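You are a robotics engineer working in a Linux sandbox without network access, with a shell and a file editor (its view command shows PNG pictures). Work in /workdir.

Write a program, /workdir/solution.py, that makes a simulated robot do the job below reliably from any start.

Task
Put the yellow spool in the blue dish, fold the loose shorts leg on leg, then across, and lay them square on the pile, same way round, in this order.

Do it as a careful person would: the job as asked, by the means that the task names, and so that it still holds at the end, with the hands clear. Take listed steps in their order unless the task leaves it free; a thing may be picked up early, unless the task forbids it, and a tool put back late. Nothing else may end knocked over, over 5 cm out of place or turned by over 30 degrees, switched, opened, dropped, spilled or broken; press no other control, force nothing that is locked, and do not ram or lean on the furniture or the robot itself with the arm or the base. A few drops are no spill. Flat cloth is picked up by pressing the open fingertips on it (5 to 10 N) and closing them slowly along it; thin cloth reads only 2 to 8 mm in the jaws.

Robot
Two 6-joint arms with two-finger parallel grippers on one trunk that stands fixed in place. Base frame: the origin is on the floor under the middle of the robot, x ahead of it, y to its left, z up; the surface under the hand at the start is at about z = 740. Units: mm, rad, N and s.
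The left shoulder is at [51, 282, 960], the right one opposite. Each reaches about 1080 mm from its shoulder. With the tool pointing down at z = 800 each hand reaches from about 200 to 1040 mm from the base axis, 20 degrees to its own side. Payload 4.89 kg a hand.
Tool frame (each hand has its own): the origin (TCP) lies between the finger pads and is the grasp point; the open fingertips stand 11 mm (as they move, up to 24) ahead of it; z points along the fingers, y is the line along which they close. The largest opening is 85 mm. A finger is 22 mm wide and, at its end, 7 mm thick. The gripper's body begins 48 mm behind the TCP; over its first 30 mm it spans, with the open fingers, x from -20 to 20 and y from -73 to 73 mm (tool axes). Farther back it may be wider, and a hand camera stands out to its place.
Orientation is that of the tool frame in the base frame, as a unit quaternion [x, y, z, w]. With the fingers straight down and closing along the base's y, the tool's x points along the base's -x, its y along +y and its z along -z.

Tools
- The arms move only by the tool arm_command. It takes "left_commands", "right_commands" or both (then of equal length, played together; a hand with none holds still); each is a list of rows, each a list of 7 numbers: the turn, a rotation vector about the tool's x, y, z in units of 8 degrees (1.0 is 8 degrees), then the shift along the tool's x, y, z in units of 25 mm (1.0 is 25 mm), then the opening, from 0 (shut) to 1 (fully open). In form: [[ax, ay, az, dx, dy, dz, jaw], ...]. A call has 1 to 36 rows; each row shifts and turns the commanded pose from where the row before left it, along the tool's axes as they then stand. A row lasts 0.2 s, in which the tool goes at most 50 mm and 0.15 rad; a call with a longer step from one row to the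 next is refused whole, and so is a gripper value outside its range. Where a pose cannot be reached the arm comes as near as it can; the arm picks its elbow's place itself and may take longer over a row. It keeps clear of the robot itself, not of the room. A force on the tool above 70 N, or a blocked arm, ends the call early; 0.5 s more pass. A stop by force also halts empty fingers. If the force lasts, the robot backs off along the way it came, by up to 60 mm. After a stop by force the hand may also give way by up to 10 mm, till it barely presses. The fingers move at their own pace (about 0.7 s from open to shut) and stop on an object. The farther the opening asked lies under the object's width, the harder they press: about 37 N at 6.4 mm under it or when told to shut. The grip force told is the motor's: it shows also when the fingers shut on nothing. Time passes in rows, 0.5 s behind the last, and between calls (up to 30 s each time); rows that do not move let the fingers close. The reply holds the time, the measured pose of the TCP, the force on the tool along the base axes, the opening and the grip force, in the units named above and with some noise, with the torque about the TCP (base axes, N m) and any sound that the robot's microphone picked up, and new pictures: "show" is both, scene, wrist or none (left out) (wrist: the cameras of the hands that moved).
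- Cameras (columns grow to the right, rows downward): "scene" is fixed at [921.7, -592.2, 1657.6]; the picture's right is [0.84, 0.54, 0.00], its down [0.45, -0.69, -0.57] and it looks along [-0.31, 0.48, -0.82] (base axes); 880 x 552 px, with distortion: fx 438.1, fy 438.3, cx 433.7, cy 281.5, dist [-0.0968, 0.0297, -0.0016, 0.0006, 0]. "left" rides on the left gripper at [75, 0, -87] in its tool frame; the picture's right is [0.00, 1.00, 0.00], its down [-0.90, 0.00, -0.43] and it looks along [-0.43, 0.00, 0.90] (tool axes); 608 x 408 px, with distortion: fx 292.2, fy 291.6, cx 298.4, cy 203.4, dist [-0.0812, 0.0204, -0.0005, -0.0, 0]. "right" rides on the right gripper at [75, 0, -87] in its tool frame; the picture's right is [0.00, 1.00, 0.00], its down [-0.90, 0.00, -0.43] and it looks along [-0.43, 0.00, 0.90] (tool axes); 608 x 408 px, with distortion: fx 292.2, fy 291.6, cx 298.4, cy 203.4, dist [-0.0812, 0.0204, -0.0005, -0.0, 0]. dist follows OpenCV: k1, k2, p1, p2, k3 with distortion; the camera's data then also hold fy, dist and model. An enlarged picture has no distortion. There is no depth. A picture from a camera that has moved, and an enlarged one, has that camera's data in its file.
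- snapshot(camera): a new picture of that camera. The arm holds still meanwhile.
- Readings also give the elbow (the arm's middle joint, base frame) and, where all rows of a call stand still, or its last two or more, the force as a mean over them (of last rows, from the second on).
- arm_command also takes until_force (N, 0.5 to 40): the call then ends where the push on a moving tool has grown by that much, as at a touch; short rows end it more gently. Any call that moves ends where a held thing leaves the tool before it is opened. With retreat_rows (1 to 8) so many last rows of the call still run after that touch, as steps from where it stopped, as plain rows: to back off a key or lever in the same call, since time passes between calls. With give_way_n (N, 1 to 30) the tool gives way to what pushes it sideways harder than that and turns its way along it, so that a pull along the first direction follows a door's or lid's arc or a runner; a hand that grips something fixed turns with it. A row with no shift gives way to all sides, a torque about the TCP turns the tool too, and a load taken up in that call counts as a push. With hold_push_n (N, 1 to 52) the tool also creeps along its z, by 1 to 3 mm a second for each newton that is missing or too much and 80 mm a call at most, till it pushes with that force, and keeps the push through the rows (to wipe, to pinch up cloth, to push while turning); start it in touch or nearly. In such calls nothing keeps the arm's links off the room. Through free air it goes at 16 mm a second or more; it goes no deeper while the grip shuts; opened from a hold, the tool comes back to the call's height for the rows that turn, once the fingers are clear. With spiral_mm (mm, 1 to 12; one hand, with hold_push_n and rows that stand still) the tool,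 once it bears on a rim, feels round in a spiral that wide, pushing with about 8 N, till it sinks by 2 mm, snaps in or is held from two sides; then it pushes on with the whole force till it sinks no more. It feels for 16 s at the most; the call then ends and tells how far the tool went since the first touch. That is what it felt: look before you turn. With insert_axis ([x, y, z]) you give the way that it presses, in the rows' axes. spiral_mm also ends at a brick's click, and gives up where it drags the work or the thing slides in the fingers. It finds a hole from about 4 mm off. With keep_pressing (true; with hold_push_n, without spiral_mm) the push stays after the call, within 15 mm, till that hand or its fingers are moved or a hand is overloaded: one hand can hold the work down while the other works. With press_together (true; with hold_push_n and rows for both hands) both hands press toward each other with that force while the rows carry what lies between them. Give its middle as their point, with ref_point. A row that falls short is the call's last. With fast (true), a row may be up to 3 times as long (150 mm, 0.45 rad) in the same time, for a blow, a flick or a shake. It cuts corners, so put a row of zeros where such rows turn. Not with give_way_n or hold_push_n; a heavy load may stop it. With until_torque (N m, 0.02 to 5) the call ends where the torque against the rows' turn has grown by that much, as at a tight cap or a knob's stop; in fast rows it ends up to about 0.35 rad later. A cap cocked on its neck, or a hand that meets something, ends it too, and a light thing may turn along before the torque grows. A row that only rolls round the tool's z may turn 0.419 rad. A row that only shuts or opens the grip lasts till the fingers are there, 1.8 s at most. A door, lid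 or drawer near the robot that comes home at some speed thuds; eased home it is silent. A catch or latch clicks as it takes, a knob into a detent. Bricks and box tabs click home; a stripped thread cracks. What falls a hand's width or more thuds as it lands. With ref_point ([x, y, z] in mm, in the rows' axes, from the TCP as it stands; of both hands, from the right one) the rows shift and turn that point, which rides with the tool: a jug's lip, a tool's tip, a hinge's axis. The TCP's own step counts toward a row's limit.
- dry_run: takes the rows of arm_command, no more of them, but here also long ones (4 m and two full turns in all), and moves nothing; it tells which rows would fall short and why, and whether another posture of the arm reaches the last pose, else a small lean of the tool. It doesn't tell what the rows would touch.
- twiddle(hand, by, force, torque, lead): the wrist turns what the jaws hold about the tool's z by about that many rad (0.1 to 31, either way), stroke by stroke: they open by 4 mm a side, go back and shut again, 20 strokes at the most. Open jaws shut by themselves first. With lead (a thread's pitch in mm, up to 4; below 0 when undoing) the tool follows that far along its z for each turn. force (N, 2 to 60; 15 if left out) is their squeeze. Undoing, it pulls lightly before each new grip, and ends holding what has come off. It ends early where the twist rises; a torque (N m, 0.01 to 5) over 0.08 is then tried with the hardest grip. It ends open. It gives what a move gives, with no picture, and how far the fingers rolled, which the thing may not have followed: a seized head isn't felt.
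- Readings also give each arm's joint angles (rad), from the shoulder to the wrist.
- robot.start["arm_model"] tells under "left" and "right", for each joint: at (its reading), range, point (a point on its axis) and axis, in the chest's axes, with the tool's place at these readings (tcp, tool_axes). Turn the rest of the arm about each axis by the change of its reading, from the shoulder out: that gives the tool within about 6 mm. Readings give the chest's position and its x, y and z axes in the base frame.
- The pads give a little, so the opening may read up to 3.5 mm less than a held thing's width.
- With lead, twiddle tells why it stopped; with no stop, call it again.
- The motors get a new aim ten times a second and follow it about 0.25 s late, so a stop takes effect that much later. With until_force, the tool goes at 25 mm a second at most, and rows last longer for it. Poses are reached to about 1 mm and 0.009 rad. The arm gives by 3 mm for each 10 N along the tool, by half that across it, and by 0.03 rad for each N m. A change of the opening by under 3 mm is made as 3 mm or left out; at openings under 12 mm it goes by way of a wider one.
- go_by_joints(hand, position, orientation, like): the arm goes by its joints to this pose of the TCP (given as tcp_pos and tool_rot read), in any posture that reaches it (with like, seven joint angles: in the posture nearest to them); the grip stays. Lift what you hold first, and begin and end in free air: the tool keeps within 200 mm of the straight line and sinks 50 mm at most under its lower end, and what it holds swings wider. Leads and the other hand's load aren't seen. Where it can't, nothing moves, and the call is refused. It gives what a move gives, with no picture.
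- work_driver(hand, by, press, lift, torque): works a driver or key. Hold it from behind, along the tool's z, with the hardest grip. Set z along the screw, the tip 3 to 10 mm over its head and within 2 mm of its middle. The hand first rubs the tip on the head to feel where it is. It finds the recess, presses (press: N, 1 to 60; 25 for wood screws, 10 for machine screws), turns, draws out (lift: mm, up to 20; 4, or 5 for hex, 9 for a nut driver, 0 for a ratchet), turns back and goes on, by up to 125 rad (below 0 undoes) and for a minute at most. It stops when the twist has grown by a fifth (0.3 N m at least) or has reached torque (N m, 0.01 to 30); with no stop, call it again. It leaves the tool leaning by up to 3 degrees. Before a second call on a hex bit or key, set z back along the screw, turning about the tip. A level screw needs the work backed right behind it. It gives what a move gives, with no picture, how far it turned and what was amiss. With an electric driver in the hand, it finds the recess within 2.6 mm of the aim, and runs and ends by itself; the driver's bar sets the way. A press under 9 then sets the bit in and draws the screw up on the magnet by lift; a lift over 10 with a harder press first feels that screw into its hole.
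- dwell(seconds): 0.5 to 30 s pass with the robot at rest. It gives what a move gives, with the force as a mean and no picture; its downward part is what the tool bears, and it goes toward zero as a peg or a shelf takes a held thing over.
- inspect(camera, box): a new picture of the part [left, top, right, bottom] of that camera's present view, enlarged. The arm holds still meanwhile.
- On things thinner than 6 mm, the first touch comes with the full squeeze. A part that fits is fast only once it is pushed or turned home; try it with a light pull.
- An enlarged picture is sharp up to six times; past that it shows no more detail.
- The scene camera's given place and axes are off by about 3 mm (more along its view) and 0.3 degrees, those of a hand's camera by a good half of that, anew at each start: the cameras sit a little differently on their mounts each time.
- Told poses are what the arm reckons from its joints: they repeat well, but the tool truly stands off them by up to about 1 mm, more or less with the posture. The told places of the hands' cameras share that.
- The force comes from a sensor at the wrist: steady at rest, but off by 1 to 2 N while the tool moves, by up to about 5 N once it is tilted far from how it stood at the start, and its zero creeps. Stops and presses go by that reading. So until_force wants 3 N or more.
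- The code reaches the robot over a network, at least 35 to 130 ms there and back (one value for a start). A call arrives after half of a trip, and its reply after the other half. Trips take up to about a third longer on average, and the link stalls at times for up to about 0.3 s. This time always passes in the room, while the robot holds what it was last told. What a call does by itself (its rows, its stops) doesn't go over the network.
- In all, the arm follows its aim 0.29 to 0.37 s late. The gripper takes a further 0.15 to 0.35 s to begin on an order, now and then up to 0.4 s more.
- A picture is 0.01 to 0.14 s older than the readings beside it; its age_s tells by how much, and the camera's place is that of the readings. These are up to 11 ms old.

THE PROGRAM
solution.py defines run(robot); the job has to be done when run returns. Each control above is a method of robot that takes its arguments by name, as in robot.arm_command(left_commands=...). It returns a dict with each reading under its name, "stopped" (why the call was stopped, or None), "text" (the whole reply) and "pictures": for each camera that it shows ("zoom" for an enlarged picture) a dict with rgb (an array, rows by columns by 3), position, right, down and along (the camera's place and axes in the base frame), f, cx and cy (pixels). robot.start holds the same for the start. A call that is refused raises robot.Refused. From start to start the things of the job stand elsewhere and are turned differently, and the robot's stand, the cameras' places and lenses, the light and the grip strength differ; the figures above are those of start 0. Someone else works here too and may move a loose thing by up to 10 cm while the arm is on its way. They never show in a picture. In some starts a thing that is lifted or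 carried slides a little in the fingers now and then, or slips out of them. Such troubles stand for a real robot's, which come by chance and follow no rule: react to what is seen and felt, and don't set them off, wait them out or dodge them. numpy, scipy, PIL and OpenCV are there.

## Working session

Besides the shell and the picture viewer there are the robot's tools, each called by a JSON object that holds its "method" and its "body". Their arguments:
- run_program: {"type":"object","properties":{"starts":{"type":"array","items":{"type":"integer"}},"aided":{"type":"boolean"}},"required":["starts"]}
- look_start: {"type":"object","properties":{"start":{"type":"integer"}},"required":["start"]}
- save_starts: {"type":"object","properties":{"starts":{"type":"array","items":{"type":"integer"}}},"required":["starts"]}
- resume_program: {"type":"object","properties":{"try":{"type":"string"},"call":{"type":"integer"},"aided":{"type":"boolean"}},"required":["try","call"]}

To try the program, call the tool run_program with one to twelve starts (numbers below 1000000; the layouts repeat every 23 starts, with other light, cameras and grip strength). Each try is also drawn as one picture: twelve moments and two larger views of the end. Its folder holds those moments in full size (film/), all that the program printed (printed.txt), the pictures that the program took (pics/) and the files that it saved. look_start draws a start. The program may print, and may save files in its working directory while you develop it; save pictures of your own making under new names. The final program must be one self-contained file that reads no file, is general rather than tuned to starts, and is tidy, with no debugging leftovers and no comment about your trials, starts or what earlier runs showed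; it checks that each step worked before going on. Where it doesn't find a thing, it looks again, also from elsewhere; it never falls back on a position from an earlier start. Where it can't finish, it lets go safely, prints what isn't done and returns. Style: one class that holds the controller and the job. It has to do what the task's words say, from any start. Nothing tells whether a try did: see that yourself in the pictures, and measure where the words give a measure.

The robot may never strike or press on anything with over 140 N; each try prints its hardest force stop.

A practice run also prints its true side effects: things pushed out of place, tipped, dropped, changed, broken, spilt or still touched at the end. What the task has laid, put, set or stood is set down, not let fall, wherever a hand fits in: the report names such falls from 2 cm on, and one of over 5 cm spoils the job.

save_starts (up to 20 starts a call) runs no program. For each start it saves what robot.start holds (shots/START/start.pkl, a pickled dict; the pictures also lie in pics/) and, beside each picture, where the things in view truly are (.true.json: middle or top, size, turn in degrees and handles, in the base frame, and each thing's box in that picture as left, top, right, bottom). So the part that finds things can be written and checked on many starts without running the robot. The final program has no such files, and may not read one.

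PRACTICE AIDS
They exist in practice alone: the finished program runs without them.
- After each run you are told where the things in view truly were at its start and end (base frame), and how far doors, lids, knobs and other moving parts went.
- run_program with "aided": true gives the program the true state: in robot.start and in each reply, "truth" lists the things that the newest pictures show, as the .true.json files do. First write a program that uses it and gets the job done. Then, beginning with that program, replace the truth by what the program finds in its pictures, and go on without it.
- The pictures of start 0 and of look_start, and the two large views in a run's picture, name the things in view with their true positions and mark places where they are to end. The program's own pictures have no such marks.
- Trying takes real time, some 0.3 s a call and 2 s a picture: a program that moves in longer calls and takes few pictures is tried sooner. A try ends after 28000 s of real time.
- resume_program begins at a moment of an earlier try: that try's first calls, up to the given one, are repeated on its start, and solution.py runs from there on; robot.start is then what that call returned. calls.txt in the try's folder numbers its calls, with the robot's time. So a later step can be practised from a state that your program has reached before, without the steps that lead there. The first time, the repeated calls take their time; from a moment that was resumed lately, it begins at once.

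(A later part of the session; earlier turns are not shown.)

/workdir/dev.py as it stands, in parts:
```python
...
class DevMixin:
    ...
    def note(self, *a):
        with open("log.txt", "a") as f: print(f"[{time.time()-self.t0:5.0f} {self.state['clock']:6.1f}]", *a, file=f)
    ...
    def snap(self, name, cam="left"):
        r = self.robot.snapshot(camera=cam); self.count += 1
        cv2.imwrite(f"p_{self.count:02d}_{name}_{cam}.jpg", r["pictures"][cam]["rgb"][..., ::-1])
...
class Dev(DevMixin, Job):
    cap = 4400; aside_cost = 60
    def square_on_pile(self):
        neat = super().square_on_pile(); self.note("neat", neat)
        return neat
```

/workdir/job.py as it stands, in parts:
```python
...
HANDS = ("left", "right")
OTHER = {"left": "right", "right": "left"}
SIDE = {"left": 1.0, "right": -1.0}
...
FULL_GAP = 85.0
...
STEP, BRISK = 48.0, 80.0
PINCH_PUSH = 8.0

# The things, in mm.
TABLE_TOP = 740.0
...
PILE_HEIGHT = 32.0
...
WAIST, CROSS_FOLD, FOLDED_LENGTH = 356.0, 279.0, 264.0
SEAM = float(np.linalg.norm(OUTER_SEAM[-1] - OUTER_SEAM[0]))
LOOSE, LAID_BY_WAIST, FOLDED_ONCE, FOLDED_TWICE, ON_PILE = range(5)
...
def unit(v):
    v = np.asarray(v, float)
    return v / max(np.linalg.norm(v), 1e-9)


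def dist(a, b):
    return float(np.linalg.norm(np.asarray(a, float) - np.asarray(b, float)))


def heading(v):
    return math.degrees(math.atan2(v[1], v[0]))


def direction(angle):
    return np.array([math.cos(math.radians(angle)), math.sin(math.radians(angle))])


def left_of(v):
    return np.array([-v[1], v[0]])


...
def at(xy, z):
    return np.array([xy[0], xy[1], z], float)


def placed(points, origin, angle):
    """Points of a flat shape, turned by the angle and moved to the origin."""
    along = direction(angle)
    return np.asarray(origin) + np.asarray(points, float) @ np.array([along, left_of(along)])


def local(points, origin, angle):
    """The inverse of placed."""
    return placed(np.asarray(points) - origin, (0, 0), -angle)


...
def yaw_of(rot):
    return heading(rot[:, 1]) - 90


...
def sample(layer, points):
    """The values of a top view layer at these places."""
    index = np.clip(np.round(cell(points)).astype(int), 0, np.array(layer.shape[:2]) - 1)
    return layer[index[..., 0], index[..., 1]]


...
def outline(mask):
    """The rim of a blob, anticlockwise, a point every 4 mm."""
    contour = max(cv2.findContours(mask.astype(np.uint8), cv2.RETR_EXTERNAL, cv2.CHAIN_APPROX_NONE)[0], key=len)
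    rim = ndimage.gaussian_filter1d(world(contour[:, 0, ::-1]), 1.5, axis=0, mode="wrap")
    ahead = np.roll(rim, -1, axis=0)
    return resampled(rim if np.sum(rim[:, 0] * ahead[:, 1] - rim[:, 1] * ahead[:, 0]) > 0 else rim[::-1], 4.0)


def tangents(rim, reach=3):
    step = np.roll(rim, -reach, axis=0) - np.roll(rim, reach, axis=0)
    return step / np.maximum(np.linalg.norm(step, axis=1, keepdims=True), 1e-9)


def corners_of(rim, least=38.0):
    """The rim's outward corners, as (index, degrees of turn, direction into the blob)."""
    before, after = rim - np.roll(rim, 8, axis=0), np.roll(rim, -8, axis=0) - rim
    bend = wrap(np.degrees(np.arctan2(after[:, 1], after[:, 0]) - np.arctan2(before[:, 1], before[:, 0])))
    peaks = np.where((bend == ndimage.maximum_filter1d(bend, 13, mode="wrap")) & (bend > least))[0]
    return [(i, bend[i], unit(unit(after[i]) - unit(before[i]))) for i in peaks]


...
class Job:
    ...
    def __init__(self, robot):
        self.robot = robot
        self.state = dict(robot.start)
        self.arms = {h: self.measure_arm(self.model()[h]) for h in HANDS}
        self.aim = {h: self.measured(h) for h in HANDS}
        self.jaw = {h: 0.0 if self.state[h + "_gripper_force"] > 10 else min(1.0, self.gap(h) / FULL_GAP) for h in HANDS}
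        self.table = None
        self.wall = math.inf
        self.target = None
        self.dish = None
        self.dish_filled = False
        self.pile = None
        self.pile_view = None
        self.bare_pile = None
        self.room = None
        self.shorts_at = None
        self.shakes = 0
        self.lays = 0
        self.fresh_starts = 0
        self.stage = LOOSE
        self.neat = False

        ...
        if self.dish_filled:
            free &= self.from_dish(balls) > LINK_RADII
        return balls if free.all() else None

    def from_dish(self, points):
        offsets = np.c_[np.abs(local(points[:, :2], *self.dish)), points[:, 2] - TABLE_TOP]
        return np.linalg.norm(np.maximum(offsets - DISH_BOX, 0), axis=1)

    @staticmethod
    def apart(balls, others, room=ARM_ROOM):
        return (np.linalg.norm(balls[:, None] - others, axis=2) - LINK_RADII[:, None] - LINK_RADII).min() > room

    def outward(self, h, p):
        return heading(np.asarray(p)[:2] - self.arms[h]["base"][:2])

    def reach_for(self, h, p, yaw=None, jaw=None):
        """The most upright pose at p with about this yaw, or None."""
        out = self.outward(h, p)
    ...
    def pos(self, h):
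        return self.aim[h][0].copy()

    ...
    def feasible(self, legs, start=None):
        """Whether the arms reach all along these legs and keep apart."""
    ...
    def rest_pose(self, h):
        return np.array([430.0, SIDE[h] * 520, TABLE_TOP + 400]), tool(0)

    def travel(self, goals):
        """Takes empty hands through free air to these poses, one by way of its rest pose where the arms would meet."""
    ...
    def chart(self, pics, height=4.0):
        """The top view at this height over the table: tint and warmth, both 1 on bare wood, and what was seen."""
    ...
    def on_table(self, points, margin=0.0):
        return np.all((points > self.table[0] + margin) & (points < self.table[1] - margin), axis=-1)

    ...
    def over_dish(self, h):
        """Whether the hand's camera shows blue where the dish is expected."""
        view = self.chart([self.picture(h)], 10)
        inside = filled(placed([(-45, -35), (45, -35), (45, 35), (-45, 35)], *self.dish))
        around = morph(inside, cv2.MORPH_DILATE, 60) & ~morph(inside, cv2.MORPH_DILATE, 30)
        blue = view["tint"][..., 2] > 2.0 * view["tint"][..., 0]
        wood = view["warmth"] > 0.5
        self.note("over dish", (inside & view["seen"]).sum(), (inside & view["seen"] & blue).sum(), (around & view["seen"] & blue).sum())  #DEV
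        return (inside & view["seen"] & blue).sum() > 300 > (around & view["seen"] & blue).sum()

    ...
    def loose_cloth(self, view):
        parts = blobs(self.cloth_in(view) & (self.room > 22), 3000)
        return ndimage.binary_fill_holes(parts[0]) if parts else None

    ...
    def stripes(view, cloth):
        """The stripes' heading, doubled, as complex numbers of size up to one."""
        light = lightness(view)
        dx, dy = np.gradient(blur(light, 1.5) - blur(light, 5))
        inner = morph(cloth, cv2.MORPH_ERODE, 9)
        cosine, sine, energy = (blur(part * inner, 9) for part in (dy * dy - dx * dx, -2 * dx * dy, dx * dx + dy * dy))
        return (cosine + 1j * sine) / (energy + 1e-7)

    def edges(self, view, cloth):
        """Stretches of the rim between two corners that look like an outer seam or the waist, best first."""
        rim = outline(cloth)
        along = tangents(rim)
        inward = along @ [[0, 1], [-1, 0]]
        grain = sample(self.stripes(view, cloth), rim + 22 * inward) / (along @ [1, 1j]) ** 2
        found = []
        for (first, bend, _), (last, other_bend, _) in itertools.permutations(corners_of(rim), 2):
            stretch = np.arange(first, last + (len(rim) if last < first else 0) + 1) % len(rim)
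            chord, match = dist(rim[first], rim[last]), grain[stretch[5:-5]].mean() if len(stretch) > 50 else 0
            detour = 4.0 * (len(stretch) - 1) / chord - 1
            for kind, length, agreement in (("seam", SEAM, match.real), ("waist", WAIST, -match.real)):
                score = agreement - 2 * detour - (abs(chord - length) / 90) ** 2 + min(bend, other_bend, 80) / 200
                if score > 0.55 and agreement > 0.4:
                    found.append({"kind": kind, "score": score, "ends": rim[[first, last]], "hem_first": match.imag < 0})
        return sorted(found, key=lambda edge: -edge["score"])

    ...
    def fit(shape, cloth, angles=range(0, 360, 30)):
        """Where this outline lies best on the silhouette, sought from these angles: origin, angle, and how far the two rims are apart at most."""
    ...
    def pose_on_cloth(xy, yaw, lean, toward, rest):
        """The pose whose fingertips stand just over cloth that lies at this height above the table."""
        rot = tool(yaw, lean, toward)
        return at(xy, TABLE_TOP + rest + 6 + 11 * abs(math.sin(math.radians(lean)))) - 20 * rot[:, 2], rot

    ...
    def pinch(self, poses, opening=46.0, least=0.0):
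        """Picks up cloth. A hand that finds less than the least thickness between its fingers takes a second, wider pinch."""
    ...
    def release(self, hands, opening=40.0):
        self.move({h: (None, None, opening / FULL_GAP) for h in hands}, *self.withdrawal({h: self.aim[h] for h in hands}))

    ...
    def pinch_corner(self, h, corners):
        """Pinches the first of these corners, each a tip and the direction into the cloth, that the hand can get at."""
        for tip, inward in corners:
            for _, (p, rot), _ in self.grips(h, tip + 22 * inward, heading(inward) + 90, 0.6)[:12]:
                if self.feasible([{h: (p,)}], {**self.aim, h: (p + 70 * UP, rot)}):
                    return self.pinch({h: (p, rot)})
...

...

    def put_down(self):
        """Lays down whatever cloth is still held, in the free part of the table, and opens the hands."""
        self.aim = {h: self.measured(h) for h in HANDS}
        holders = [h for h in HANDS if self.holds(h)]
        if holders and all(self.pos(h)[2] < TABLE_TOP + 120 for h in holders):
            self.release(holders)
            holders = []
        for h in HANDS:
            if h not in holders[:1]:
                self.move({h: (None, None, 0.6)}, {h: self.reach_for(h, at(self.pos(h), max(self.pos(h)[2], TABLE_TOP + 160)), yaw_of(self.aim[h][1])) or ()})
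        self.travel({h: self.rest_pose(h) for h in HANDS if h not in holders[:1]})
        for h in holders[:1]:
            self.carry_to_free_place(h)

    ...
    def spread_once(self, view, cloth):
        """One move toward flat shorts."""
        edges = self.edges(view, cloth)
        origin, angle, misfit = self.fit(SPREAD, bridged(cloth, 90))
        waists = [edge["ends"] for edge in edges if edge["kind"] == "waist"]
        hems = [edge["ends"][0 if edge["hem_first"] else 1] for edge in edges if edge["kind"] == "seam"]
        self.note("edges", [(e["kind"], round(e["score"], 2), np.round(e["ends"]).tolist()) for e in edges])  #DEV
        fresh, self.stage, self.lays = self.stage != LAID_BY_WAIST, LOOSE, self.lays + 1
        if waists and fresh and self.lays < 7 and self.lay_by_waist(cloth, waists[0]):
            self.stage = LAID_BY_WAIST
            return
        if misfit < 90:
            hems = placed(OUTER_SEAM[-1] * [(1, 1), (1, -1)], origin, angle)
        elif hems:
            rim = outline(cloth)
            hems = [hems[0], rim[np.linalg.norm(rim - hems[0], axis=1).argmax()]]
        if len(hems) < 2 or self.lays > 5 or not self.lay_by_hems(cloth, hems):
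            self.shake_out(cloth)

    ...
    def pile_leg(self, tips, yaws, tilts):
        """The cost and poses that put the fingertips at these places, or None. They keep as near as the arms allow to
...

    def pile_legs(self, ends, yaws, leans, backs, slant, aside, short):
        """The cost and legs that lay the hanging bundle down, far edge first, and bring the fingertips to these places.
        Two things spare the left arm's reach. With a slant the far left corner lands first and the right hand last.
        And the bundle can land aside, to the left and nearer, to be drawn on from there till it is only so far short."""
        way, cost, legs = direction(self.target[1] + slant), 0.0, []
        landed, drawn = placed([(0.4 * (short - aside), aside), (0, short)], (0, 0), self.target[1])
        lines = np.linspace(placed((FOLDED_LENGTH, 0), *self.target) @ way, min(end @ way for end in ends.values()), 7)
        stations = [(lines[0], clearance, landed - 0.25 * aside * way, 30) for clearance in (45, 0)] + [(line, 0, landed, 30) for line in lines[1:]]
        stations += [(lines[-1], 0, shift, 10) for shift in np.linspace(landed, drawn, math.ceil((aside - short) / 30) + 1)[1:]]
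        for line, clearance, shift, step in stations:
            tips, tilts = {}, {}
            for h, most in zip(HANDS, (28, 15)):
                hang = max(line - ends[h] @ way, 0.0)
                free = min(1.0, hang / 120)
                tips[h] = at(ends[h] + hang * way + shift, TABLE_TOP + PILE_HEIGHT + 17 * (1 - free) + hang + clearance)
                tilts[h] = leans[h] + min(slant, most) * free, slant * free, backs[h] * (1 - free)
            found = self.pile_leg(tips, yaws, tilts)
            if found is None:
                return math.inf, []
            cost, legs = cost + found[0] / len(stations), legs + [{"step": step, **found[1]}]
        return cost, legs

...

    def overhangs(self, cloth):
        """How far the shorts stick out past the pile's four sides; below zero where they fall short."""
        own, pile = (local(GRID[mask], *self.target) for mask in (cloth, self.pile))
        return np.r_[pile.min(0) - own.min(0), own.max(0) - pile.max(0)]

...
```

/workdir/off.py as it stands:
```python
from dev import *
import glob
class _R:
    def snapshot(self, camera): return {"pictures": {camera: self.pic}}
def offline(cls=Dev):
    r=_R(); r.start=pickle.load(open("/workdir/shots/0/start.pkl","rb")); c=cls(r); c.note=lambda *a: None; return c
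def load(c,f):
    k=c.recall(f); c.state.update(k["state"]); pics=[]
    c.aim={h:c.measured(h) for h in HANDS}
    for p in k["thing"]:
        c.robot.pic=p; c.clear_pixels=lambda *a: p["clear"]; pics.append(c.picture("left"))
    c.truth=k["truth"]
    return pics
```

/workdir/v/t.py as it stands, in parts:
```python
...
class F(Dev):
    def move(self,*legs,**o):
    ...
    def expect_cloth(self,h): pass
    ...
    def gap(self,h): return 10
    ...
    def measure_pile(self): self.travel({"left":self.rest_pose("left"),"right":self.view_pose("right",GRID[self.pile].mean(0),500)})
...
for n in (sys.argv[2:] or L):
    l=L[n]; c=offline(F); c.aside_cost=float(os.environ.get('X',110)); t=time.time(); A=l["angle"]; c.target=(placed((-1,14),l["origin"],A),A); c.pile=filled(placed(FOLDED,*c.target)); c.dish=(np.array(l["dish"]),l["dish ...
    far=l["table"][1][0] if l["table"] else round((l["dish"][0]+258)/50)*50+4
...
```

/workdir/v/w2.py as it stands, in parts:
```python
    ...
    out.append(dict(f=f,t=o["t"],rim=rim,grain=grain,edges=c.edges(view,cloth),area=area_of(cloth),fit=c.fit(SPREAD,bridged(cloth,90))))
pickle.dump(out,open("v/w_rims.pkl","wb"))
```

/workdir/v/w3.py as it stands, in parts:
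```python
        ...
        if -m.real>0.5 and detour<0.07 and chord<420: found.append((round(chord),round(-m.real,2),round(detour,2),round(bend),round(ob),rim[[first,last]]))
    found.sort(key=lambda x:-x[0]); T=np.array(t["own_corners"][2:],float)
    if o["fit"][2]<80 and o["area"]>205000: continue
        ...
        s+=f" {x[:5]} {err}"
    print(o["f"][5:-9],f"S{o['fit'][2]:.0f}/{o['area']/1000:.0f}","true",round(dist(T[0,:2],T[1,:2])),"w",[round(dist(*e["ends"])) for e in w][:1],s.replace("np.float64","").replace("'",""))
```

```bash
cd /workdir; cp job.py v/job_035.py; python3 - <<'E'
s=open("job.py").read()
a=s.index("    def pile_legs(self"); b=s.index("    def overhangs(self")
new='''    def pile_legs(self, ends, yaws, leans, backs, shift):
        """The legs that lay the hanging bundle down, far edge first, and bring the fingertips to these places on the pile,
        shifted; or None. As far as the left arm's reach asks for it, the line along which the cloth lands is slanted."""
        slant, legs = 0, []
        for run, clearance in [(run, 0) for run in (0, 14, 32, 55, 82, 115, 155, 195, 233)] + [(233, 45)]:
            line, least, best = (ends["left"][0] + run, ends["left"][1] * max(0, 1 - run / 55)), math.inf, None
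            for angle in range(slant, MOST_SLANT + 1, 3):
                cost, tips, tilts = (angle / (14 + run / 20)) ** 2, {}, {}
                if cost > least:
                    break
                for h, most in zip(HANDS, (28, 15)):
                    hang = max((line - ends[h]) @ direction(angle), 0.0)
                    free = min(1.0, hang / 120)
                    tips[h] = at(placed(ends[h] + shift + hang * direction(angle), *self.target), TABLE_TOP + PILE_HEIGHT + 17 * (1 - free) + hang + clearance)
                    tilts[h] = leans[h] + min(angle, most) * free, angle * free, backs[h] * (1 - free)
                found = self.pile_leg(tips, yaws, tilts)
                if found and cost + found[0] < least:
                    least, best = cost + found[0], (angle, found[1])
            if best is None:
                return None
            slant = best[0]
            legs.insert(0, {"step": 30, **best[1]})
            self.slants = ([] if run == 0 else self.slants) + [slant]  #DEV
        return legs

    def pile_plan(self, spots, angle, ends, shift):
        """The grips at these spots of a bundle that lies at this angle, the legs that carry it and those that lay it; or None."""
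        ahead, right = at(direction(self.target[1]), 0), at(direction(self.target[1] - 90), 0)
        for yaws in ({"left": 0, "right": 0}, {"left": 0, "right": 180}):
            tips = {h: at(placed(ends[h] + shift, *self.target), TABLE_TOP + PILE_HEIGHT + 17) for h in HANDS}
            landing = self.pile_leg(tips, yaws, {"left": (20, 0, 20), "right": (-12, 0, 20)})
            if landing is None:
                continue
            leans = {h: np.clip(math.degrees(math.asin(rot[:, 2] @ right)), -26, 32) for h, (_, rot) in landing[1].items()}
            backs = {h: min(heading((-rot[2, 2], rot[:, 2] @ ahead)), 20) for h, (_, rot) in landing[1].items()}
            grips = {h: self.pose_on_cloth(spots[h], angle - 90 + yaws[h], leans[h], angle - 90, 8) for h in HANDS}
            lift = [{"step": 40, **{h: (p + at(run * direction(angle), rise), rot) for h, (p, rot) in grips.items()}} for run, rise in ((60, 115), (130, 315))]
            legs = self.pile_legs(ends, yaws, leans, backs, shift)
            if legs and self.feasible(lift + legs, grips):
                self.chosen = np.round(shift), self.slants, yaws["right"], [(round(leans[h]), round(backs[h])) for h in HANDS], [[round(math.degrees(math.acos(-leg[h][1][2, 2]))) for leg in legs] for h in HANDS]  #DEV
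                return grips, lift + legs[:1] + [{"rows": 3}], legs[1:]
        return None

    def lay_on_pile(self, cloth, origin, angle):
        """Takes the bundle by both ends of its cross fold, lets it hang and lays it on the pile.
        Where the left hand can't quite reach its place, the right one draws the fold the rest of the way."""
        self.measure_pile()
        spots = {}
        for h, across in zip(HANDS, (-20, -240)):
            line = placed([(u, across) for u in np.arange(-60, 100, 1.0)], origin, angle)
            spots[h] = line[sample(cloth, line)][0] + 26 * direction(angle)
        ends = {h: np.array([along, local(spots[h], origin, angle)[1] - 2]) for h, along in zip(HANDS, (31, 23))}
        for short in range(0, 101, 5):
            plan = self.pile_plan(spots, angle, ends, np.array([min(0.0, self.nearer * (30 - short)), short]))
            if plan:
                break
        else:
            return False
        grips, carry, down = plan
        self.note("pile plan", self.chosen, self.target, ends)  #DEV
        self.pinch(grips, 75)
        self.move(*carry)
        self.snap("carried", "scene")  #DEV
        self.expect_cloth(HANDS)
        self.stage = ON_PILE
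        self.move(*down)
        (p, rot), leftward = self.aim["left"], direction(self.target[1] + 90)
        ways = [[{"left": (None, None, (self.gap("left") + 25) / FULL_GAP)}, {"step": 20, "left": (p - 40 * rot[:, 2] + at(ahead / 4 * direction(angle), 5),)},
                 {"left": (p - 40 * rot[:, 2] + at(150 * leftward + ahead * direction(angle), 70),)}, {"left": self.rest_pose("left")}] for ahead in (0, 40, 80)]
        self.move(*next((legs for legs in ways if self.feasible(legs)), ways[1]))
        self.move({"step": 8, "right": (self.pos("right") - at(short * leftward, 0),)})
        self.release(["right"], self.gap("right") + 25)
        return True

'''
s=s[:a]+new+s[b:]
s=s.replace("PINCH_PUSH = 8.0\n","PINCH_PUSH = 8.0\nMOST_SLANT = 48\n")
open("job.py","w").write(s)
E
sed -i "s/c.aside_cost=float(os.environ.get('X',110))/c.nearer=float(os.environ.get('X',0.5))/" v/t.py; sed -i 's/aside_cost = 60/nearer = 0.5/' dev.py
(X=0.5 python3 v/t.py pile 2 17 11 22 7 10 14 6 > v/o1.txt &  X=0 python3 v/t.py pile 2 17 0 4 8 19 5 > v/o2.txt; wait); cut -c1-250 v/o1.txt v/o2.txt
```

```text
2 [[248.0, -950.0], [1006.0, 600.0]]
     pile plan (array([-10.,  50.]), [0, 0, 18, 33, 42, 42, 48, 48, 48, 48], 0, [(28, 20), (-12, 20)], [[71, 67, 64, 56, 62, 58, 62, 54, 52, 43], [3, 3, 3, 3, 3, 3, 3, 3, 20, 22]]) (array([ 579.5, -510.4]), -23.0) {'left': array([ 31., -22.]), 'right
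  t 3.5
17 [[444.0, -950.0], [1202.0, 646.0]]
     pile plan (array([0., 0.]), [0, 18, 18, 39, 39, 42, 45, 48, 48, 48], 0, [(28, 20), (-12, 20)], [[64, 64, 56, 56, 62, 58, 53, 54, 49, 43], [23, 16, 16, 11, 3, 3, 3, 3, 5, 22]]) (array([ 696.5, -386.6]), -14.0) {'left': array([ 31., -22.]), 'right
  t 0.7
11 [[246.0, -950.0], [1004.0, 648.0]]
     pile plan (array([0., 0.]), [0, 0, 0, 15, 24, 33, 36, 39, 42, 42], 0, [(28, 20), (-12, 20)], [[64, 56, 56, 56, 54, 53, 51, 39, 40, 34], [3, 3, 3, 3, 3, 3, 3, 18, 20, 22]]) (array([ 539.9, -455.7]), -21.0) {'left': array([ 31., -22.]), 'right': a
  t 0.7
22 [[348.0, -950.0], [1106.0, 600.0]]
     pile plan (array([ 0., 25.]), [0, 24, 27, 27, 33, 33, 33, 33, 36, 39], 0, [(32, 20), (-12, 20)], [[60, 60, 68, 60, 58, 54, 62, 57, 59, 56], [11, 11, 3, 3, 3, 3, 3, 3, 3, 22]]) (array([ 583.4, -514.5]), -2.0) {'left': array([ 31., -22.]), 'right'
  t 0.8
7 [[394.0, -950.0], [1152.0, 404.0]]
     pile plan (array([ 0., 15.]), [0, 12, 15, 24, 24, 24, 24, 27, 27, 30], 0, [(32, 20), (-12, 20)], [[60, 67, 59, 64, 55, 59, 55, 59, 57, 56], [3, 3, 3, 3, 3, 3, 3, 4, 9, 22]]) (array([ 455.7, -569.7]), -1.0) {'left': array([ 31., -22.]), 'right': 
  t 0.7
10 [[246.0, -950.0], [1004.0, 446.0]]
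     pile plan (array([ 0., 20.]), [27, 27, 27, 27, 27, 27, 27, 27, 27, 27], 0, [(32, -8), (-12, 20)], [[59, 59, 59, 59, 52, 47, 52, 47, 51, 56], [3, 3, 3, 3, 3, 3, 3, 3, 3, 24]]) (array([ 323. , -626.5]), 9.0) {'left': array([ 31., -22.]), 'right': 
  t 0.8
14 [[346.0, -950.0], [1104.0, 648.0]]
     pile plan (array([0., 0.]), [0, 0, 3, 12, 18, 18, 24, 27, 30, 30], 0, [(20, 20), (-12, 20)], [[56, 56, 55, 52, 46, 42, 36, 32, 33, 28], [3, 3, 3, 3, 3, 3, 1, 15, 20, 22]]) (array([ 513.3, -455.1]), -8.0) {'left': array([ 31., -22.]), 'right': ar
  t 0.6
6 [[296.0, -950.0], [1054.0, 598.0]]
     pile plan (array([0., 0.]), [0, 0, 6, 6, 9, 12, 15, 24, 24, 27], 0, [(20, 20), (-12, 20)], [[47, 44, 44, 43, 40, 35, 33, 26, 26, 28], [3, 3, 3, 3, 0, 3, 9, 12, 20, 22]]) (array([ 420.5, -485. ]), -6.0) {'left': array([ 31., -22.]), 'right': arra
  t 0.6
2 [[248.0, -950.0], [1006.0, 600.0]]
     pile plan (array([ 0., 65.]), [0, 0, 18, 33, 42, 45, 48, 48, 48, 48], 0, [(28, 20), (-12, 20)], [[71, 71, 64, 56, 62, 58, 62, 54, 52, 43], [11, 3, 3, 3, 3, 3, 3, 3, 20, 22]]) (array([ 579.5, -510.4]), -23.0) {'left': array([ 31., -22.]), 'right'
  t 6.0
17 [[444.0, -950.0], [1202.0, 646.0]]
     pile plan (array([0., 0.]), [0, 18, 18, 39, 39, 42, 45, 48, 48, 48], 0, [(28, 20), (-12, 20)], [[64, 64, 56, 56, 62, 58, 53, 54, 49, 43], [23, 16, 16, 11, 3, 3, 3, 3, 5, 22]]) (array([ 696.5, -386.6]), -14.0) {'left': array([ 31., -22.]), 'right
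  t 0.7
0 [[348.0, -950.0], [1106.0, 648.0]]
     pile plan (array([0., 0.]), [0, 0, 0, 6, 9, 12, 15, 15, 18, 21], 0, [(20, 20), (-12, 20)], [[41, 38, 35, 35, 32, 28, 26, 25, 26, 28], [3, 3, 3, 3, 0, 3, 9, 18, 20, 22]]) (array([ 439.9, -473.6]), 6.0) {'left': array([ 31., -22.]), 'right': array
  t 0.6
4 [[350.0, -950.0], [1108.0, 742.0]]
     pile plan (array([0., 0.]), [0, 0, 0, 3, 6, 9, 12, 15, 15, 18], 0, [(20, 20), (-12, 20)], [[38, 35, 35, 32, 29, 25, 24, 25, 26, 28], [11, 3, 3, 0, 3, 6, 12, 18, 20, 22]]) (array([ 537.5, -422.2]), 16.0) {'left': array([ 31., -22.]), 'right': arr
  t 0.6
8 [[296.0, -950.0], [1054.0, 652.0]]
     pile plan (array([0., 0.]), [0, 0, 0, 0, 0, 6, 12, 15, 18, 18], 0, [(20, 20), (-12, 20)], [[38, 38, 35, 32, 26, 21, 23, 25, 26, 28], [3, 3, 3, 0, 6, 13, 15, 18, 20, 22]]) (array([ 506.3, -387.1]), 5.0) {'left': array([ 31., -22.]), 'right': arra
  t 0.6
19 [[296.0, -950.0], [1054.0, 648.0]]
     pile plan (array([0., 0.]), [0, 0, 0, 6, 6, 9, 18, 21, 24, 24], 0, [(20, 20), (-12, 20)], [[44, 44, 41, 38, 37, 33, 26, 25, 26, 28], [3, 3, 3, 3, 3, 6, 9, 18, 20, 22]]) (array([ 465.7, -442.1]), -5.0) {'left': array([ 31., -22.]), 'right': array
  t 0.6
5 [[296.0, -950.0], [1054.0, 648.0]]
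     pile plan (array([0., 0.]), [0, 0, 0, 0, 0, 0, 0, 6, 9, 9], 0, [(28, 20), (-12, 20)], [[37, 37, 34, 28, 28, 29, 30, 31, 33, 34], [3, 3, 6, 12, 12, 13, 15, 18, 20, 22]]) (array([ 404.6, -430.2]), 7.0) {'left': array([ 31., -22.]), 'right': array(
  t 0.5
```

```bash
cd /workdir; python3 - <<'E'
s=open("job.py").read()
def rep(a,b,n=1):
    global s
    assert s.count(a)==n,(a,s.count(a)); s=s.replace(a,b)
rep("for run in (0, 14, 32, 55, 82, 115, 155, 195, 233)]","for run in (-8, 14, 32, 55, 82, 115, 155, 195, 233)]")
rep("range(slant, MOST_SLANT + 1, 3)","range(slant, MOST_SLANT + 1 if legs else 1, 3)")
rep("([] if run == 0 else self.slants)","([] if run < 0 else self.slants)")
rep("min(0.0, self.nearer * (30 - short))","min(0.0, 15 - short / 2)")
a=s.index("    def edges(self"); b=s.index("    @staticmethod\n    def fit(")
s=s[:a]+'''    def stretches(self, view, cloth, least):
        """The long stretches of the rim from corner to corner: their ends, the bends there, how much longer they are than
        the straight way, and the stripes' doubled heading against them."""
        rim = outline(cloth)
        along = tangents(rim)
        inward = along @ [[0, 1], [-1, 0]]
        grain = sample(self.stripes(view, cloth), rim + 22 * inward) / (along @ [1, 1j]) ** 2
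        for (first, bend, _), (last, other_bend, _) in itertools.permutations(corners_of(rim, least), 2):
            stretch = np.arange(first, last + (len(rim) if last < first else 0) + 1) % len(rim)
            if len(stretch) > 50:
                detour = 4.0 * (len(stretch) - 1) / dist(rim[first], rim[last]) - 1
                yield rim[[first, last]], (bend, other_bend), detour, grain[stretch[5:-5]].mean()

    def edges(self, view, cloth):
        """Stretches of the rim that look like an outer seam or the waist, best first."""
        found = []
        for ends, bends, detour, match in self.stretches(view, cloth, 38):
            for kind, length, agreement in (("seam", SEAM, match.real), ("waist", WAIST, -match.real)):
                score = agreement - 2 * detour - (abs(dist(*ends) - length) / 90) ** 2 + min(*bends, 80) / 200
                if score > 0.55 and agreement > 0.4:
                    found.append({"kind": kind, "score": score, "ends": ends, "hem_first": match.imag < 0})
        return sorted(found, key=lambda edge: -edge["score"])

    def tucked_waist(self, view, cloth):
        """The ends and bends of the waist's edge if one of its corners is tucked under, else None."""
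        waists = [(ends, bends) for ends, bends, detour, match in self.stretches(view, cloth, 25)
                  if 262 < dist(*ends) < 400 and detour < 0.065 and match.real < -0.7 and max(bends) > 60]
        if any(dist(*ends) > 295 and min(bends) > 57 or dist(*ends) > 345 and min(bends) > 38 for ends, bends in waists):
            return None
        return min(waists, key=lambda waist: dist(*waist[0]), default=None)

'''+s[b:]
rep('''    def put_down(self):''','''    def tug_waist(self, ends, bends):
        """Draws the waist along by its sharper corner, which rolls out what is tucked under at the other."""
        free = int(bends[1] - bends[0] > (10 if self.tugs else -10))
        tip, way = ends[free], unit(ends[free] - ends[1 - free])
        path = tip + np.outer(np.arange(0, 160, 10), way)
        length = 10 * np.argmin(np.r_[self.on_table(path, 45) & (sample(self.room, path) > 65), False]) - 10
        if length < 70:
            return False
        h = max(HANDS, key=lambda h: SIDE[h] * (way[1] + tip[1] / 400))
        self.note("tug", h, np.round(tip), round(heading(way)), length, np.round(bends))  #DEV
        self.travel({OTHER[h]: self.rest_pose(OTHER[h])})
        self.pinch_corner(h, [(tip, unit(left_of(unit(ends[1] - ends[0])) - way))])
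        self.tugs += 1
        self.move({"step": 25, h: self.reach_for(h, self.pos(h) + at(length * way, 0), yaw_of(self.aim[h][1]))}, {"rows": 2})
        self.release([h])
        return True

    def put_down(self):''')
rep('''        if waists and fresh and self.lays < 7''','''        tucked = self.tucked_waist(view, cloth)
        if tucked and self.tugs < 2 and self.lays < 6 and self.tug_waist(*tucked):
            return
        self.tugs = 0
        if waists and fresh and self.lays < 7''')
rep("        self.lays = 0\n        self.fresh","        self.lays = 0\n        self.tugs = 0\n        self.fresh")
rep('''        wood = view["warmth"] > 0.5\n''','')
open("job.py","w").write(s)
E
cat > v/w4.py <<'E'
import sys,re; sys.path.insert(0,"/workdir")
from off import *
exec(open("v/t.py").read().split("L=json")[0])
c=offline(F); c.note=lambda *a: print("     ",*a) if a[0]=="tug" else None
for o in pickle.load(open("v/w_rims.pkl","rb")):
    if o["fit"][2]<80 and o["area"]>205000: continue
    pics=load(c,o["f"]); view=c.chart(pics); cloth=c.loose_cloth(view); e=c.edges(view,cloth)
    assert [round(x["score"],3) for x in e]==[round(x["score"],3) for x in o["edges"]]
    t=c.tucked_waist(view,cloth); T=np.array(o["t"]["own_corners"][2:],float)
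    if t:
        print(o["f"][5:-9],f"S{o['fit'][2]:.0f}",round(dist(*t[0])),np.round(t[1]),[int(np.linalg.norm(T[:,:2]-e,axis=1).min()) for e in t[0]]); c.tugs=0; c.dish_filled=True; c.jaw={h:1 for h in HANDS}
        try: print("      ->",c.tug_waist(*t))
        except RuntimeError as e: print("     ERR",e)
E
(python3 v/w4.py > v/o1.txt 2>&1 &  python3 v/t.py pile > v/o2.txt 2>&1; wait); cat v/o1.txt; grep -v "^  t" v/o2.txt | cut -c1-150
```

```text
025_start49/k_10 S159 341 [69. 31.] [5, 56]
      tug right [711. -88.] -91 110 [69. 31.]
      -> True
025_start68/k_08 S158 287 [85. 33.] [2, 51]
      tug right [847. -98.] -87 150 [85. 33.]
      -> True
025_start68/k_10 S147 353 [82. 31.] [5, 13]
      tug right [ 849. -115.] -83 150 [82. 31.]
      -> True
028_start103/k_14 S32 300 [55. 73.] [22, 12]
      tug left [837. 247.] 91 150 [55. 73.]
      -> True
028_start91/k_10 S155 274 [76. 71.] [7, 5]
      tug left [807. 209.] 83 150 [76. 71.]
      -> True
029_start139/k_12 S175 271 [64. 68.] [38, 8]
      tug left [740. 201.] 76 150 [64. 68.]
      -> True
029_start186/k_12 S37 273 [81. 81.] [13, 24]
      tug left [829. 223.] 92 150 [81. 81.]
      -> True
029_start186/k_16 S150 280 [74. 68.] [6, 9]
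      tug left [786. 217.] 84 150 [74. 68.]
      -> True
035_start195/k_18 S163 297 [34. 88.] [45, 7]
      tug left [812. 218.] 83 150 [34. 88.]
      -> True
035_start195/k_20 S169 337 [28. 89.] [68, 9]
      tug left [780. 168.] 77 150 [28. 89.]
      -> True
035_start195/k_22 S165 288 [36. 85.] [48, 11]
      tug left [799. 209.] 84 150 [36. 85.]
      -> True
035_start195/k_24 S160 284 [41. 87.] [41, 9]
      tug left [797. 200.] 84 150 [41. 87.]
      -> True
035_start224/k_24 S166 282 [29. 81.] [73, 6]
      tug left [909. 394.] 85 150 [29. 81.]
      -> True
035_start224/k_26 S159 329 [55. 80.] [25, 7]
      tug left [903. 396.] 84 150 [55. 80.]
      -> True
035_start224/k_28 S56 283 [53. 78.] [39, 7]
      tug left [934. 371.] 93 150 [53. 78.]
      -> True
035_start224/k_30 S146 294 [49. 78.] [33, 8]
      tug left [926. 422.] 84 150 [49. 78.]
      -> True
035_start232/k_16 S167 297 [31. 82.] [49, 13]
      tug left [799. 237.] 85 150 [31. 82.]
      -> True
035_start232/k_18 S170 270 [41. 81.] [70, 14]
      tug left [799. 230.] 88 150 [41. 81.]
      -> True
035_start232/k_22 S166 303 [42. 82.] [57, 13]
      tug left [795. 249.] 89 150 [42. 82.]
      -> True
035_start232/k_32 S99 297 [68. 45.] [11, 28]
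      tug left [663. 393.] 12 150 [68. 45.]
      -> True
035_start232/k_40 S149 301 [37. 81.] [52, 13]
      tug left [782. 205.] 83 150 [37. 81.]
      -> True
0 [[348.0, -950.0], [1106.0, 648.0]]
     pile plan (array([0., 0.]), [0, 0, 0, 6, 9, 12, 15, 15, 18, 21], 0, [(20, 20), (-12, 20)], [[41, 38, 35, 35, 32, 28, 26, 25, 26, 28], [3, 3, 3, 3
1 [[196.0, -950.0], [954.0, 698.0]]
     pile plan (array([0., 0.]), [0, 0, 0, 0, 0, 0, 0, 0, 0, 3], 0, [(20, -8), (-12, 20)], [[23, 20, 20, 20, 20, 20, 20, 21, 21, 21], [9, 12, 12, 12, 
2 [[248.0, -950.0], [1006.0, 600.0]]
     pile plan (array([-10.,  50.]), [0, 0, 18, 33, 42, 42, 48, 48, 48, 48], 0, [(28, 20), (-12, 20)], [[71, 67, 64, 56, 62, 58, 62, 54, 52, 43], [3, 
3 [[190.0, -950.0], [948.0, 694.0]]
     pile plan (array([0., 0.]), [0, 0, 0, 0, 0, 0, 0, 0, 3, 3], 0, [(12, -8), (-12, 20)], [[15, 15, 12, 12, 12, 12, 13, 13, 14, 14], [9, 9, 12, 12, 1
4 [[350.0, -950.0], [1108.0, 742.0]]
     pile plan (array([0., 0.]), [0, 0, 0, 3, 6, 9, 12, 15, 15, 18], 0, [(20, 20), (-12, 20)], [[38, 35, 35, 32, 29, 25, 24, 25, 26, 28], [11, 3, 3, 0
5 [[296.0, -950.0], [1054.0, 648.0]]
     pile plan (array([0., 0.]), [0, 0, 0, 0, 0, 0, 0, 6, 9, 9], 0, [(28, 20), (-12, 20)], [[37, 37, 34, 28, 28, 29, 30, 31, 33, 34], [3, 3, 6, 12, 12
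6 [[296.0, -950.0], [1054.0, 598.0]]
     pile plan (array([0., 0.]), [0, 0, 6, 6, 9, 12, 15, 24, 24, 27], 0, [(20, 20), (-12, 20)], [[47, 44, 44, 43, 40, 35, 33, 26, 26, 28], [3, 3, 3, 3
7 [[394.0, -950.0], [1152.0, 404.0]]
     pile plan (array([ 0., 15.]), [0, 12, 15, 24, 24, 24, 24, 27, 27, 30], 0, [(32, 20), (-12, 20)], [[60, 67, 59, 64, 55, 59, 55, 59, 57, 56], [3, 3
8 [[296.0, -950.0], [1054.0, 652.0]]
     pile plan (array([0., 0.]), [0, 0, 0, 0, 0, 6, 12, 15, 18, 18], 0, [(20, 20), (-12, 20)], [[38, 38, 35, 32, 26, 21, 23, 25, 26, 28], [3, 3, 3, 0,
9 [[396.0, -950.0], [1154.0, 648.0]]
     pile plan (array([0., 0.]), [0, 0, 0, 0, 0, 0, 6, 12, 15, 15], 0, [(20, 20), (-12, 20)], [[35, 35, 32, 26, 20, 21, 23, 25, 26, 28], [3, 3, 0, 6, 
10 [[246.0, -950.0], [1004.0, 446.0]]
     pile plan (array([ 0., 25.]), [0, 9, 9, 12, 12, 15, 15, 15, 18, 18], 0, [(32, -8), (-12, 20)], [[50, 50, 47, 47, 47, 48, 46, 51, 49, 56], [3, 3, 
11 [[246.0, -950.0], [1004.0, 648.0]]
     pile plan (array([0., 0.]), [0, 0, 0, 15, 24, 33, 36, 39, 42, 42], 0, [(28, 20), (-12, 20)], [[64, 56, 56, 56, 54, 53, 51, 39, 40, 34], [3, 3, 3,
12 [[194.0, -950.0], [952.0, 648.0]]
     pile plan (array([0., 0.]), [0, 0, 0, 0, 0, 0, 0, 0, 0, 0], 0, [(32, 20), (-12, 20)], [[32, 32, 32, 32, 32, 33, 34, 42, 43, 44], [12, 12, 12, 12,
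13 [[346.0, -950.0], [1104.0, 648.0]]
     pile plan (array([0., 0.]), [0, 0, 0, 0, 0, 0, 0, 3, 6, 9], 0, [(20, 20), (-12, 20)], [[29, 26, 23, 20, 20, 21, 23, 25, 26, 28], [3, 6, 9, 12, 12
14 [[346.0, -950.0], [1104.0, 648.0]]
     pile plan (array([0., 0.]), [0, 0, 3, 12, 18, 18, 24, 27, 30, 30], 0, [(20, 20), (-12, 20)], [[56, 56, 55, 52, 46, 42, 36, 32, 33, 28], [3, 3, 3,
15 [[196.0, -950.0], [954.0, 648.0]]
     pile plan (array([0., 0.]), [0, 0, 0, 0, 6, 9, 12, 12, 21, 21], 0, [(20, 6), (-12, 20)], [[41, 41, 40, 32, 29, 24, 20, 20, 21, 21], [3, 3, 0, 0, 
16 [[346.0, -950.0], [1104.0, 648.0]]
     pile plan (array([0., 0.]), [0, 0, 0, 0, 0, 0, 0, 0, 6, 9], 0, [(20, 20), (-12, 20)], [[29, 26, 20, 20, 20, 21, 23, 25, 26, 28], [3, 6, 12, 12, 1
17 [[444.0, -950.0], [1202.0, 646.0]]
     pile plan (array([0., 0.]), [0, 18, 18, 39, 39, 42, 45, 48, 48, 48], 0, [(28, 20), (-12, 20)], [[64, 64, 56, 56, 62, 58, 53, 54, 49, 43], [23, 16
18 [[196.0, -950.0], [954.0, 648.0]]
     pile plan (array([0., 0.]), [0, 0, 0, 0, 0, 0, 0, 0, 3, 3], 0, [(20, -22), (-12, 20)], [[23, 23, 20, 20, 20, 21, 23, 25, 28, 29], [9, 9, 12, 12, 
19 [[296.0, -950.0], [1054.0, 648.0]]
     pile plan (array([0., 0.]), [0, 0, 0, 6, 6, 9, 18, 21, 24, 24], 0, [(20, 20), (-12, 20)], [[44, 44, 41, 38, 37, 33, 26, 25, 26, 28], [3, 3, 3, 3,
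20 [[346.0, -950.0], [1104.0, 648.0]]
     pile plan (array([0., 0.]), [0, 0, 0, 0, 0, 0, 6, 12, 18, 21], 0, [(20, 20), (-12, 20)], [[41, 38, 32, 26, 20, 21, 23, 25, 26, 28], [3, 3, 0, 6, 
21 [[196.0, -950.0], [954.0, 650.0]]
     pile plan (array([0., 0.]), [0, 0, 0, 0, 0, 0, 0, 0, 0, 0], 0, [(28, 6), (-12, 20)], [[28, 28, 28, 28, 28, 28, 28, 28, 28, 29], [12, 12, 12, 12, 
22 [[348.0, -950.0], [1106.0, 600.0]]
     pile plan (array([ 0., 25.]), [0, 24, 27, 27, 33, 33, 33, 33, 36, 39], 0, [(32, 20), (-12, 20)], [[60, 60, 68, 60, 58, 54, 62, 57, 59, 56], [11, 
```

```bash
cd /workdir; ls; cat solution.py; cat dev.py; wc -l job.py
```

```text
__pycache__
core.py
crop.py
dev.py
exp.py
job.py
lib.py
off.py
peeks.py
pics
queue.txt
res.sh
runs
sheet.py
shots
solution.py
start0
t1.py
t2.py
t3.py
v
zoom.py
import sys, traceback
sys.path.insert(0, "/workdir")
from dev import *
def run(robot):
    job = Dev(robot)
    try:
        job.work()
    except Exception as error:
        job.note("CRASH", traceback.format_exc())
        print("crash", repr(error))
import time, pickle, os, json
from job import *
import job
np.set_printoptions(precision=1, suppress=True, linewidth=250)
class DevMixin:
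    def model(self):
        return self.robot.start.get("arm_model") or pickle.load(open("/workdir/shots/0/start.pkl","rb"))["arm_model"]
    t0 = time.time(); count = 0; cap = 2700; calls = 0; truth = None
    def note(self, *a):
        with open("log.txt", "a") as f: print(f"[{time.time()-self.t0:5.0f} {self.state['clock']:6.1f}]", *a, file=f)
    def log_move(self, commands, options, miss):
        if time.time() - self.t0 > self.cap: raise TimeoutError
        r = self.state; hs = [k[:-9] for k in commands]
        self.note(" cmd", len(next(iter(commands.values()))), options or "", " ".join(f"{h[0].upper()}{np.round(self.measured(h)[0]).astype(int).tolist()} g{self.gap(h)} F{r[h+'_wrist_force']}" for h in hs), f"miss {miss:.0f}", r["stopped"] or "",
                  " | ".join(l for l in r["text"].split("\n") if l.split(":")[0] not in r and not l.startswith("pic") and l.strip())[:300])
    def true_cloth(self):
        for t in self.truth or []:
            if t["name"].startswith("loose"): return t
    def show(self, name, view, mask=None, marks=(), lines=()):
        im = np.clip(view["tint"]*np.float32([200,185,160])*1.15, 0, 255).astype(np.uint8); im[~view["seen"]] = (40,0,40)
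        im = np.ascontiguousarray(im[..., ::-1])
        if mask is not None:
            cs,_ = cv2.findContours(mask.astype(np.uint8), cv2.RETR_LIST, cv2.CHAIN_APPROX_NONE); cv2.drawContours(im, cs, -1, (0,160,0), 1)
        for m in marks:
            c = cell(m); cv2.drawMarker(im, (int(c[1]), int(c[0])), (0,255,255), cv2.MARKER_CROSS, 12, 1)
        for l in lines:
            cv2.polylines(im, [np.int32(np.round(cell(l)[:, ::-1]))], True, (0,0,255), 1)
        t = self.true_cloth()
        if t and "own_corners" in t:
            for p, col in zip(t["own_corners"]+[t["neck"]], [(0,0,255),(0,128,255),(255,255,0),(255,0,0),(255,0,255)]):
                c = cell(p); cv2.circle(im, (int(c[1]), int(c[0])), 4, col, -1)
            self.note("truth", name, t["own_corners"], t["neck"], t["lies_open"], t["top_z"])
        self.count += 1
        if self.table is not None:
            a, b = np.maximum(cell(self.table[0]-40).astype(int),0), cell(self.table[1]+40).astype(int); im = im[a[0]:b[0], a[1]:b[1]]
        cv2.imwrite(f"m_{self.count:02d}_{name}.png", im[::-1, ::-1])
    def keep(self, name, pics):
        self.count += 1
        pickle.dump({"thing": [{k: v for k, v in p.items() if k not in ("tint", "warmth")} for p in pics], "truth": self.truth, "mem": {k: getattr(self, k, None) for k in MEM},
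                     "state": {k:v for k,v in self.state.items() if k!="pictures"}}, open(f"k_{self.count:02d}_{name}.pkl","wb"))
        self.note("kept", self.count, name)
    def peek(self, name):
        for cam in ("scene",) + tuple(h for h in HANDS if self.jaw[h] == 0):
            r = self.robot.snapshot(camera=cam); self.count += 1
            cv2.imwrite(f"p_{self.count:02d}_{name}_{cam}.jpg", r["pictures"][cam]["rgb"][..., ::-1])
    def snap(self, name, cam="left"):
        r = self.robot.snapshot(camera=cam); self.count += 1
        cv2.imwrite(f"p_{self.count:02d}_{name}_{cam}.jpg", r["pictures"][cam]["rgb"][..., ::-1])
    def eye(self, h, eye, target):
        eye = np.array(eye, float); ray = unit(np.array(target, float) - eye); side = unit(np.cross(ray, UP)) * -1
        rot = np.column_stack([np.cross(side, ray), side, ray]) @ turn([0, 1, 0], 10)
        if rot[2, 0] < 0: rot = np.column_stack([np.cross(-side, ray), -side, ray]) @ turn([0, 1, 0], 10)
        return eye - rot @ CAMERA_AT, rot, 1.0
    def recall(self, f):
        k = pickle.load(open(f, "rb"))
        for n, v in k.get("mem", {"table": k.get("table")}).items(): setattr(self, n, v)
        if self.table is not None: self.wall = self.table[1, 0] - 15
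        if self.pile is not None and self.dish is not None: self.mark_obstacles()
        return k
    def pile_note(self, view, cloth, origin, angle, misfit):
        t = self.true_cloth()
        self.note("on pile", "off", np.round(local(placed(FOLDED_MIDDLE, origin, angle), *self.target) - FOLDED_MIDDLE), f"{wrap(angle - self.target[1]):.1f} misfit {misfit:.0f} over(near,right,far,left)", np.round(self.overhangs(cloth)), "area", area_of(cloth),
                  "| true", np.round(local(np.array(t["own_corners"] + [t["neck"]])[:, :2], *self.target)).astype(int).tolist() if t else None, t and t["top_z"])
        self.show("end", view, cloth, [], lines=[placed(FOLDED, *self.target)])
MEM = ("table", "dish", "pile", "shorts_at", "target")
class Dev(DevMixin, Job):
    cap = 4400; nearer = 0.5
    def square_on_pile(self):
        neat = super().square_on_pile(); self.note("neat", neat)
        return neat
1393 job.py
```

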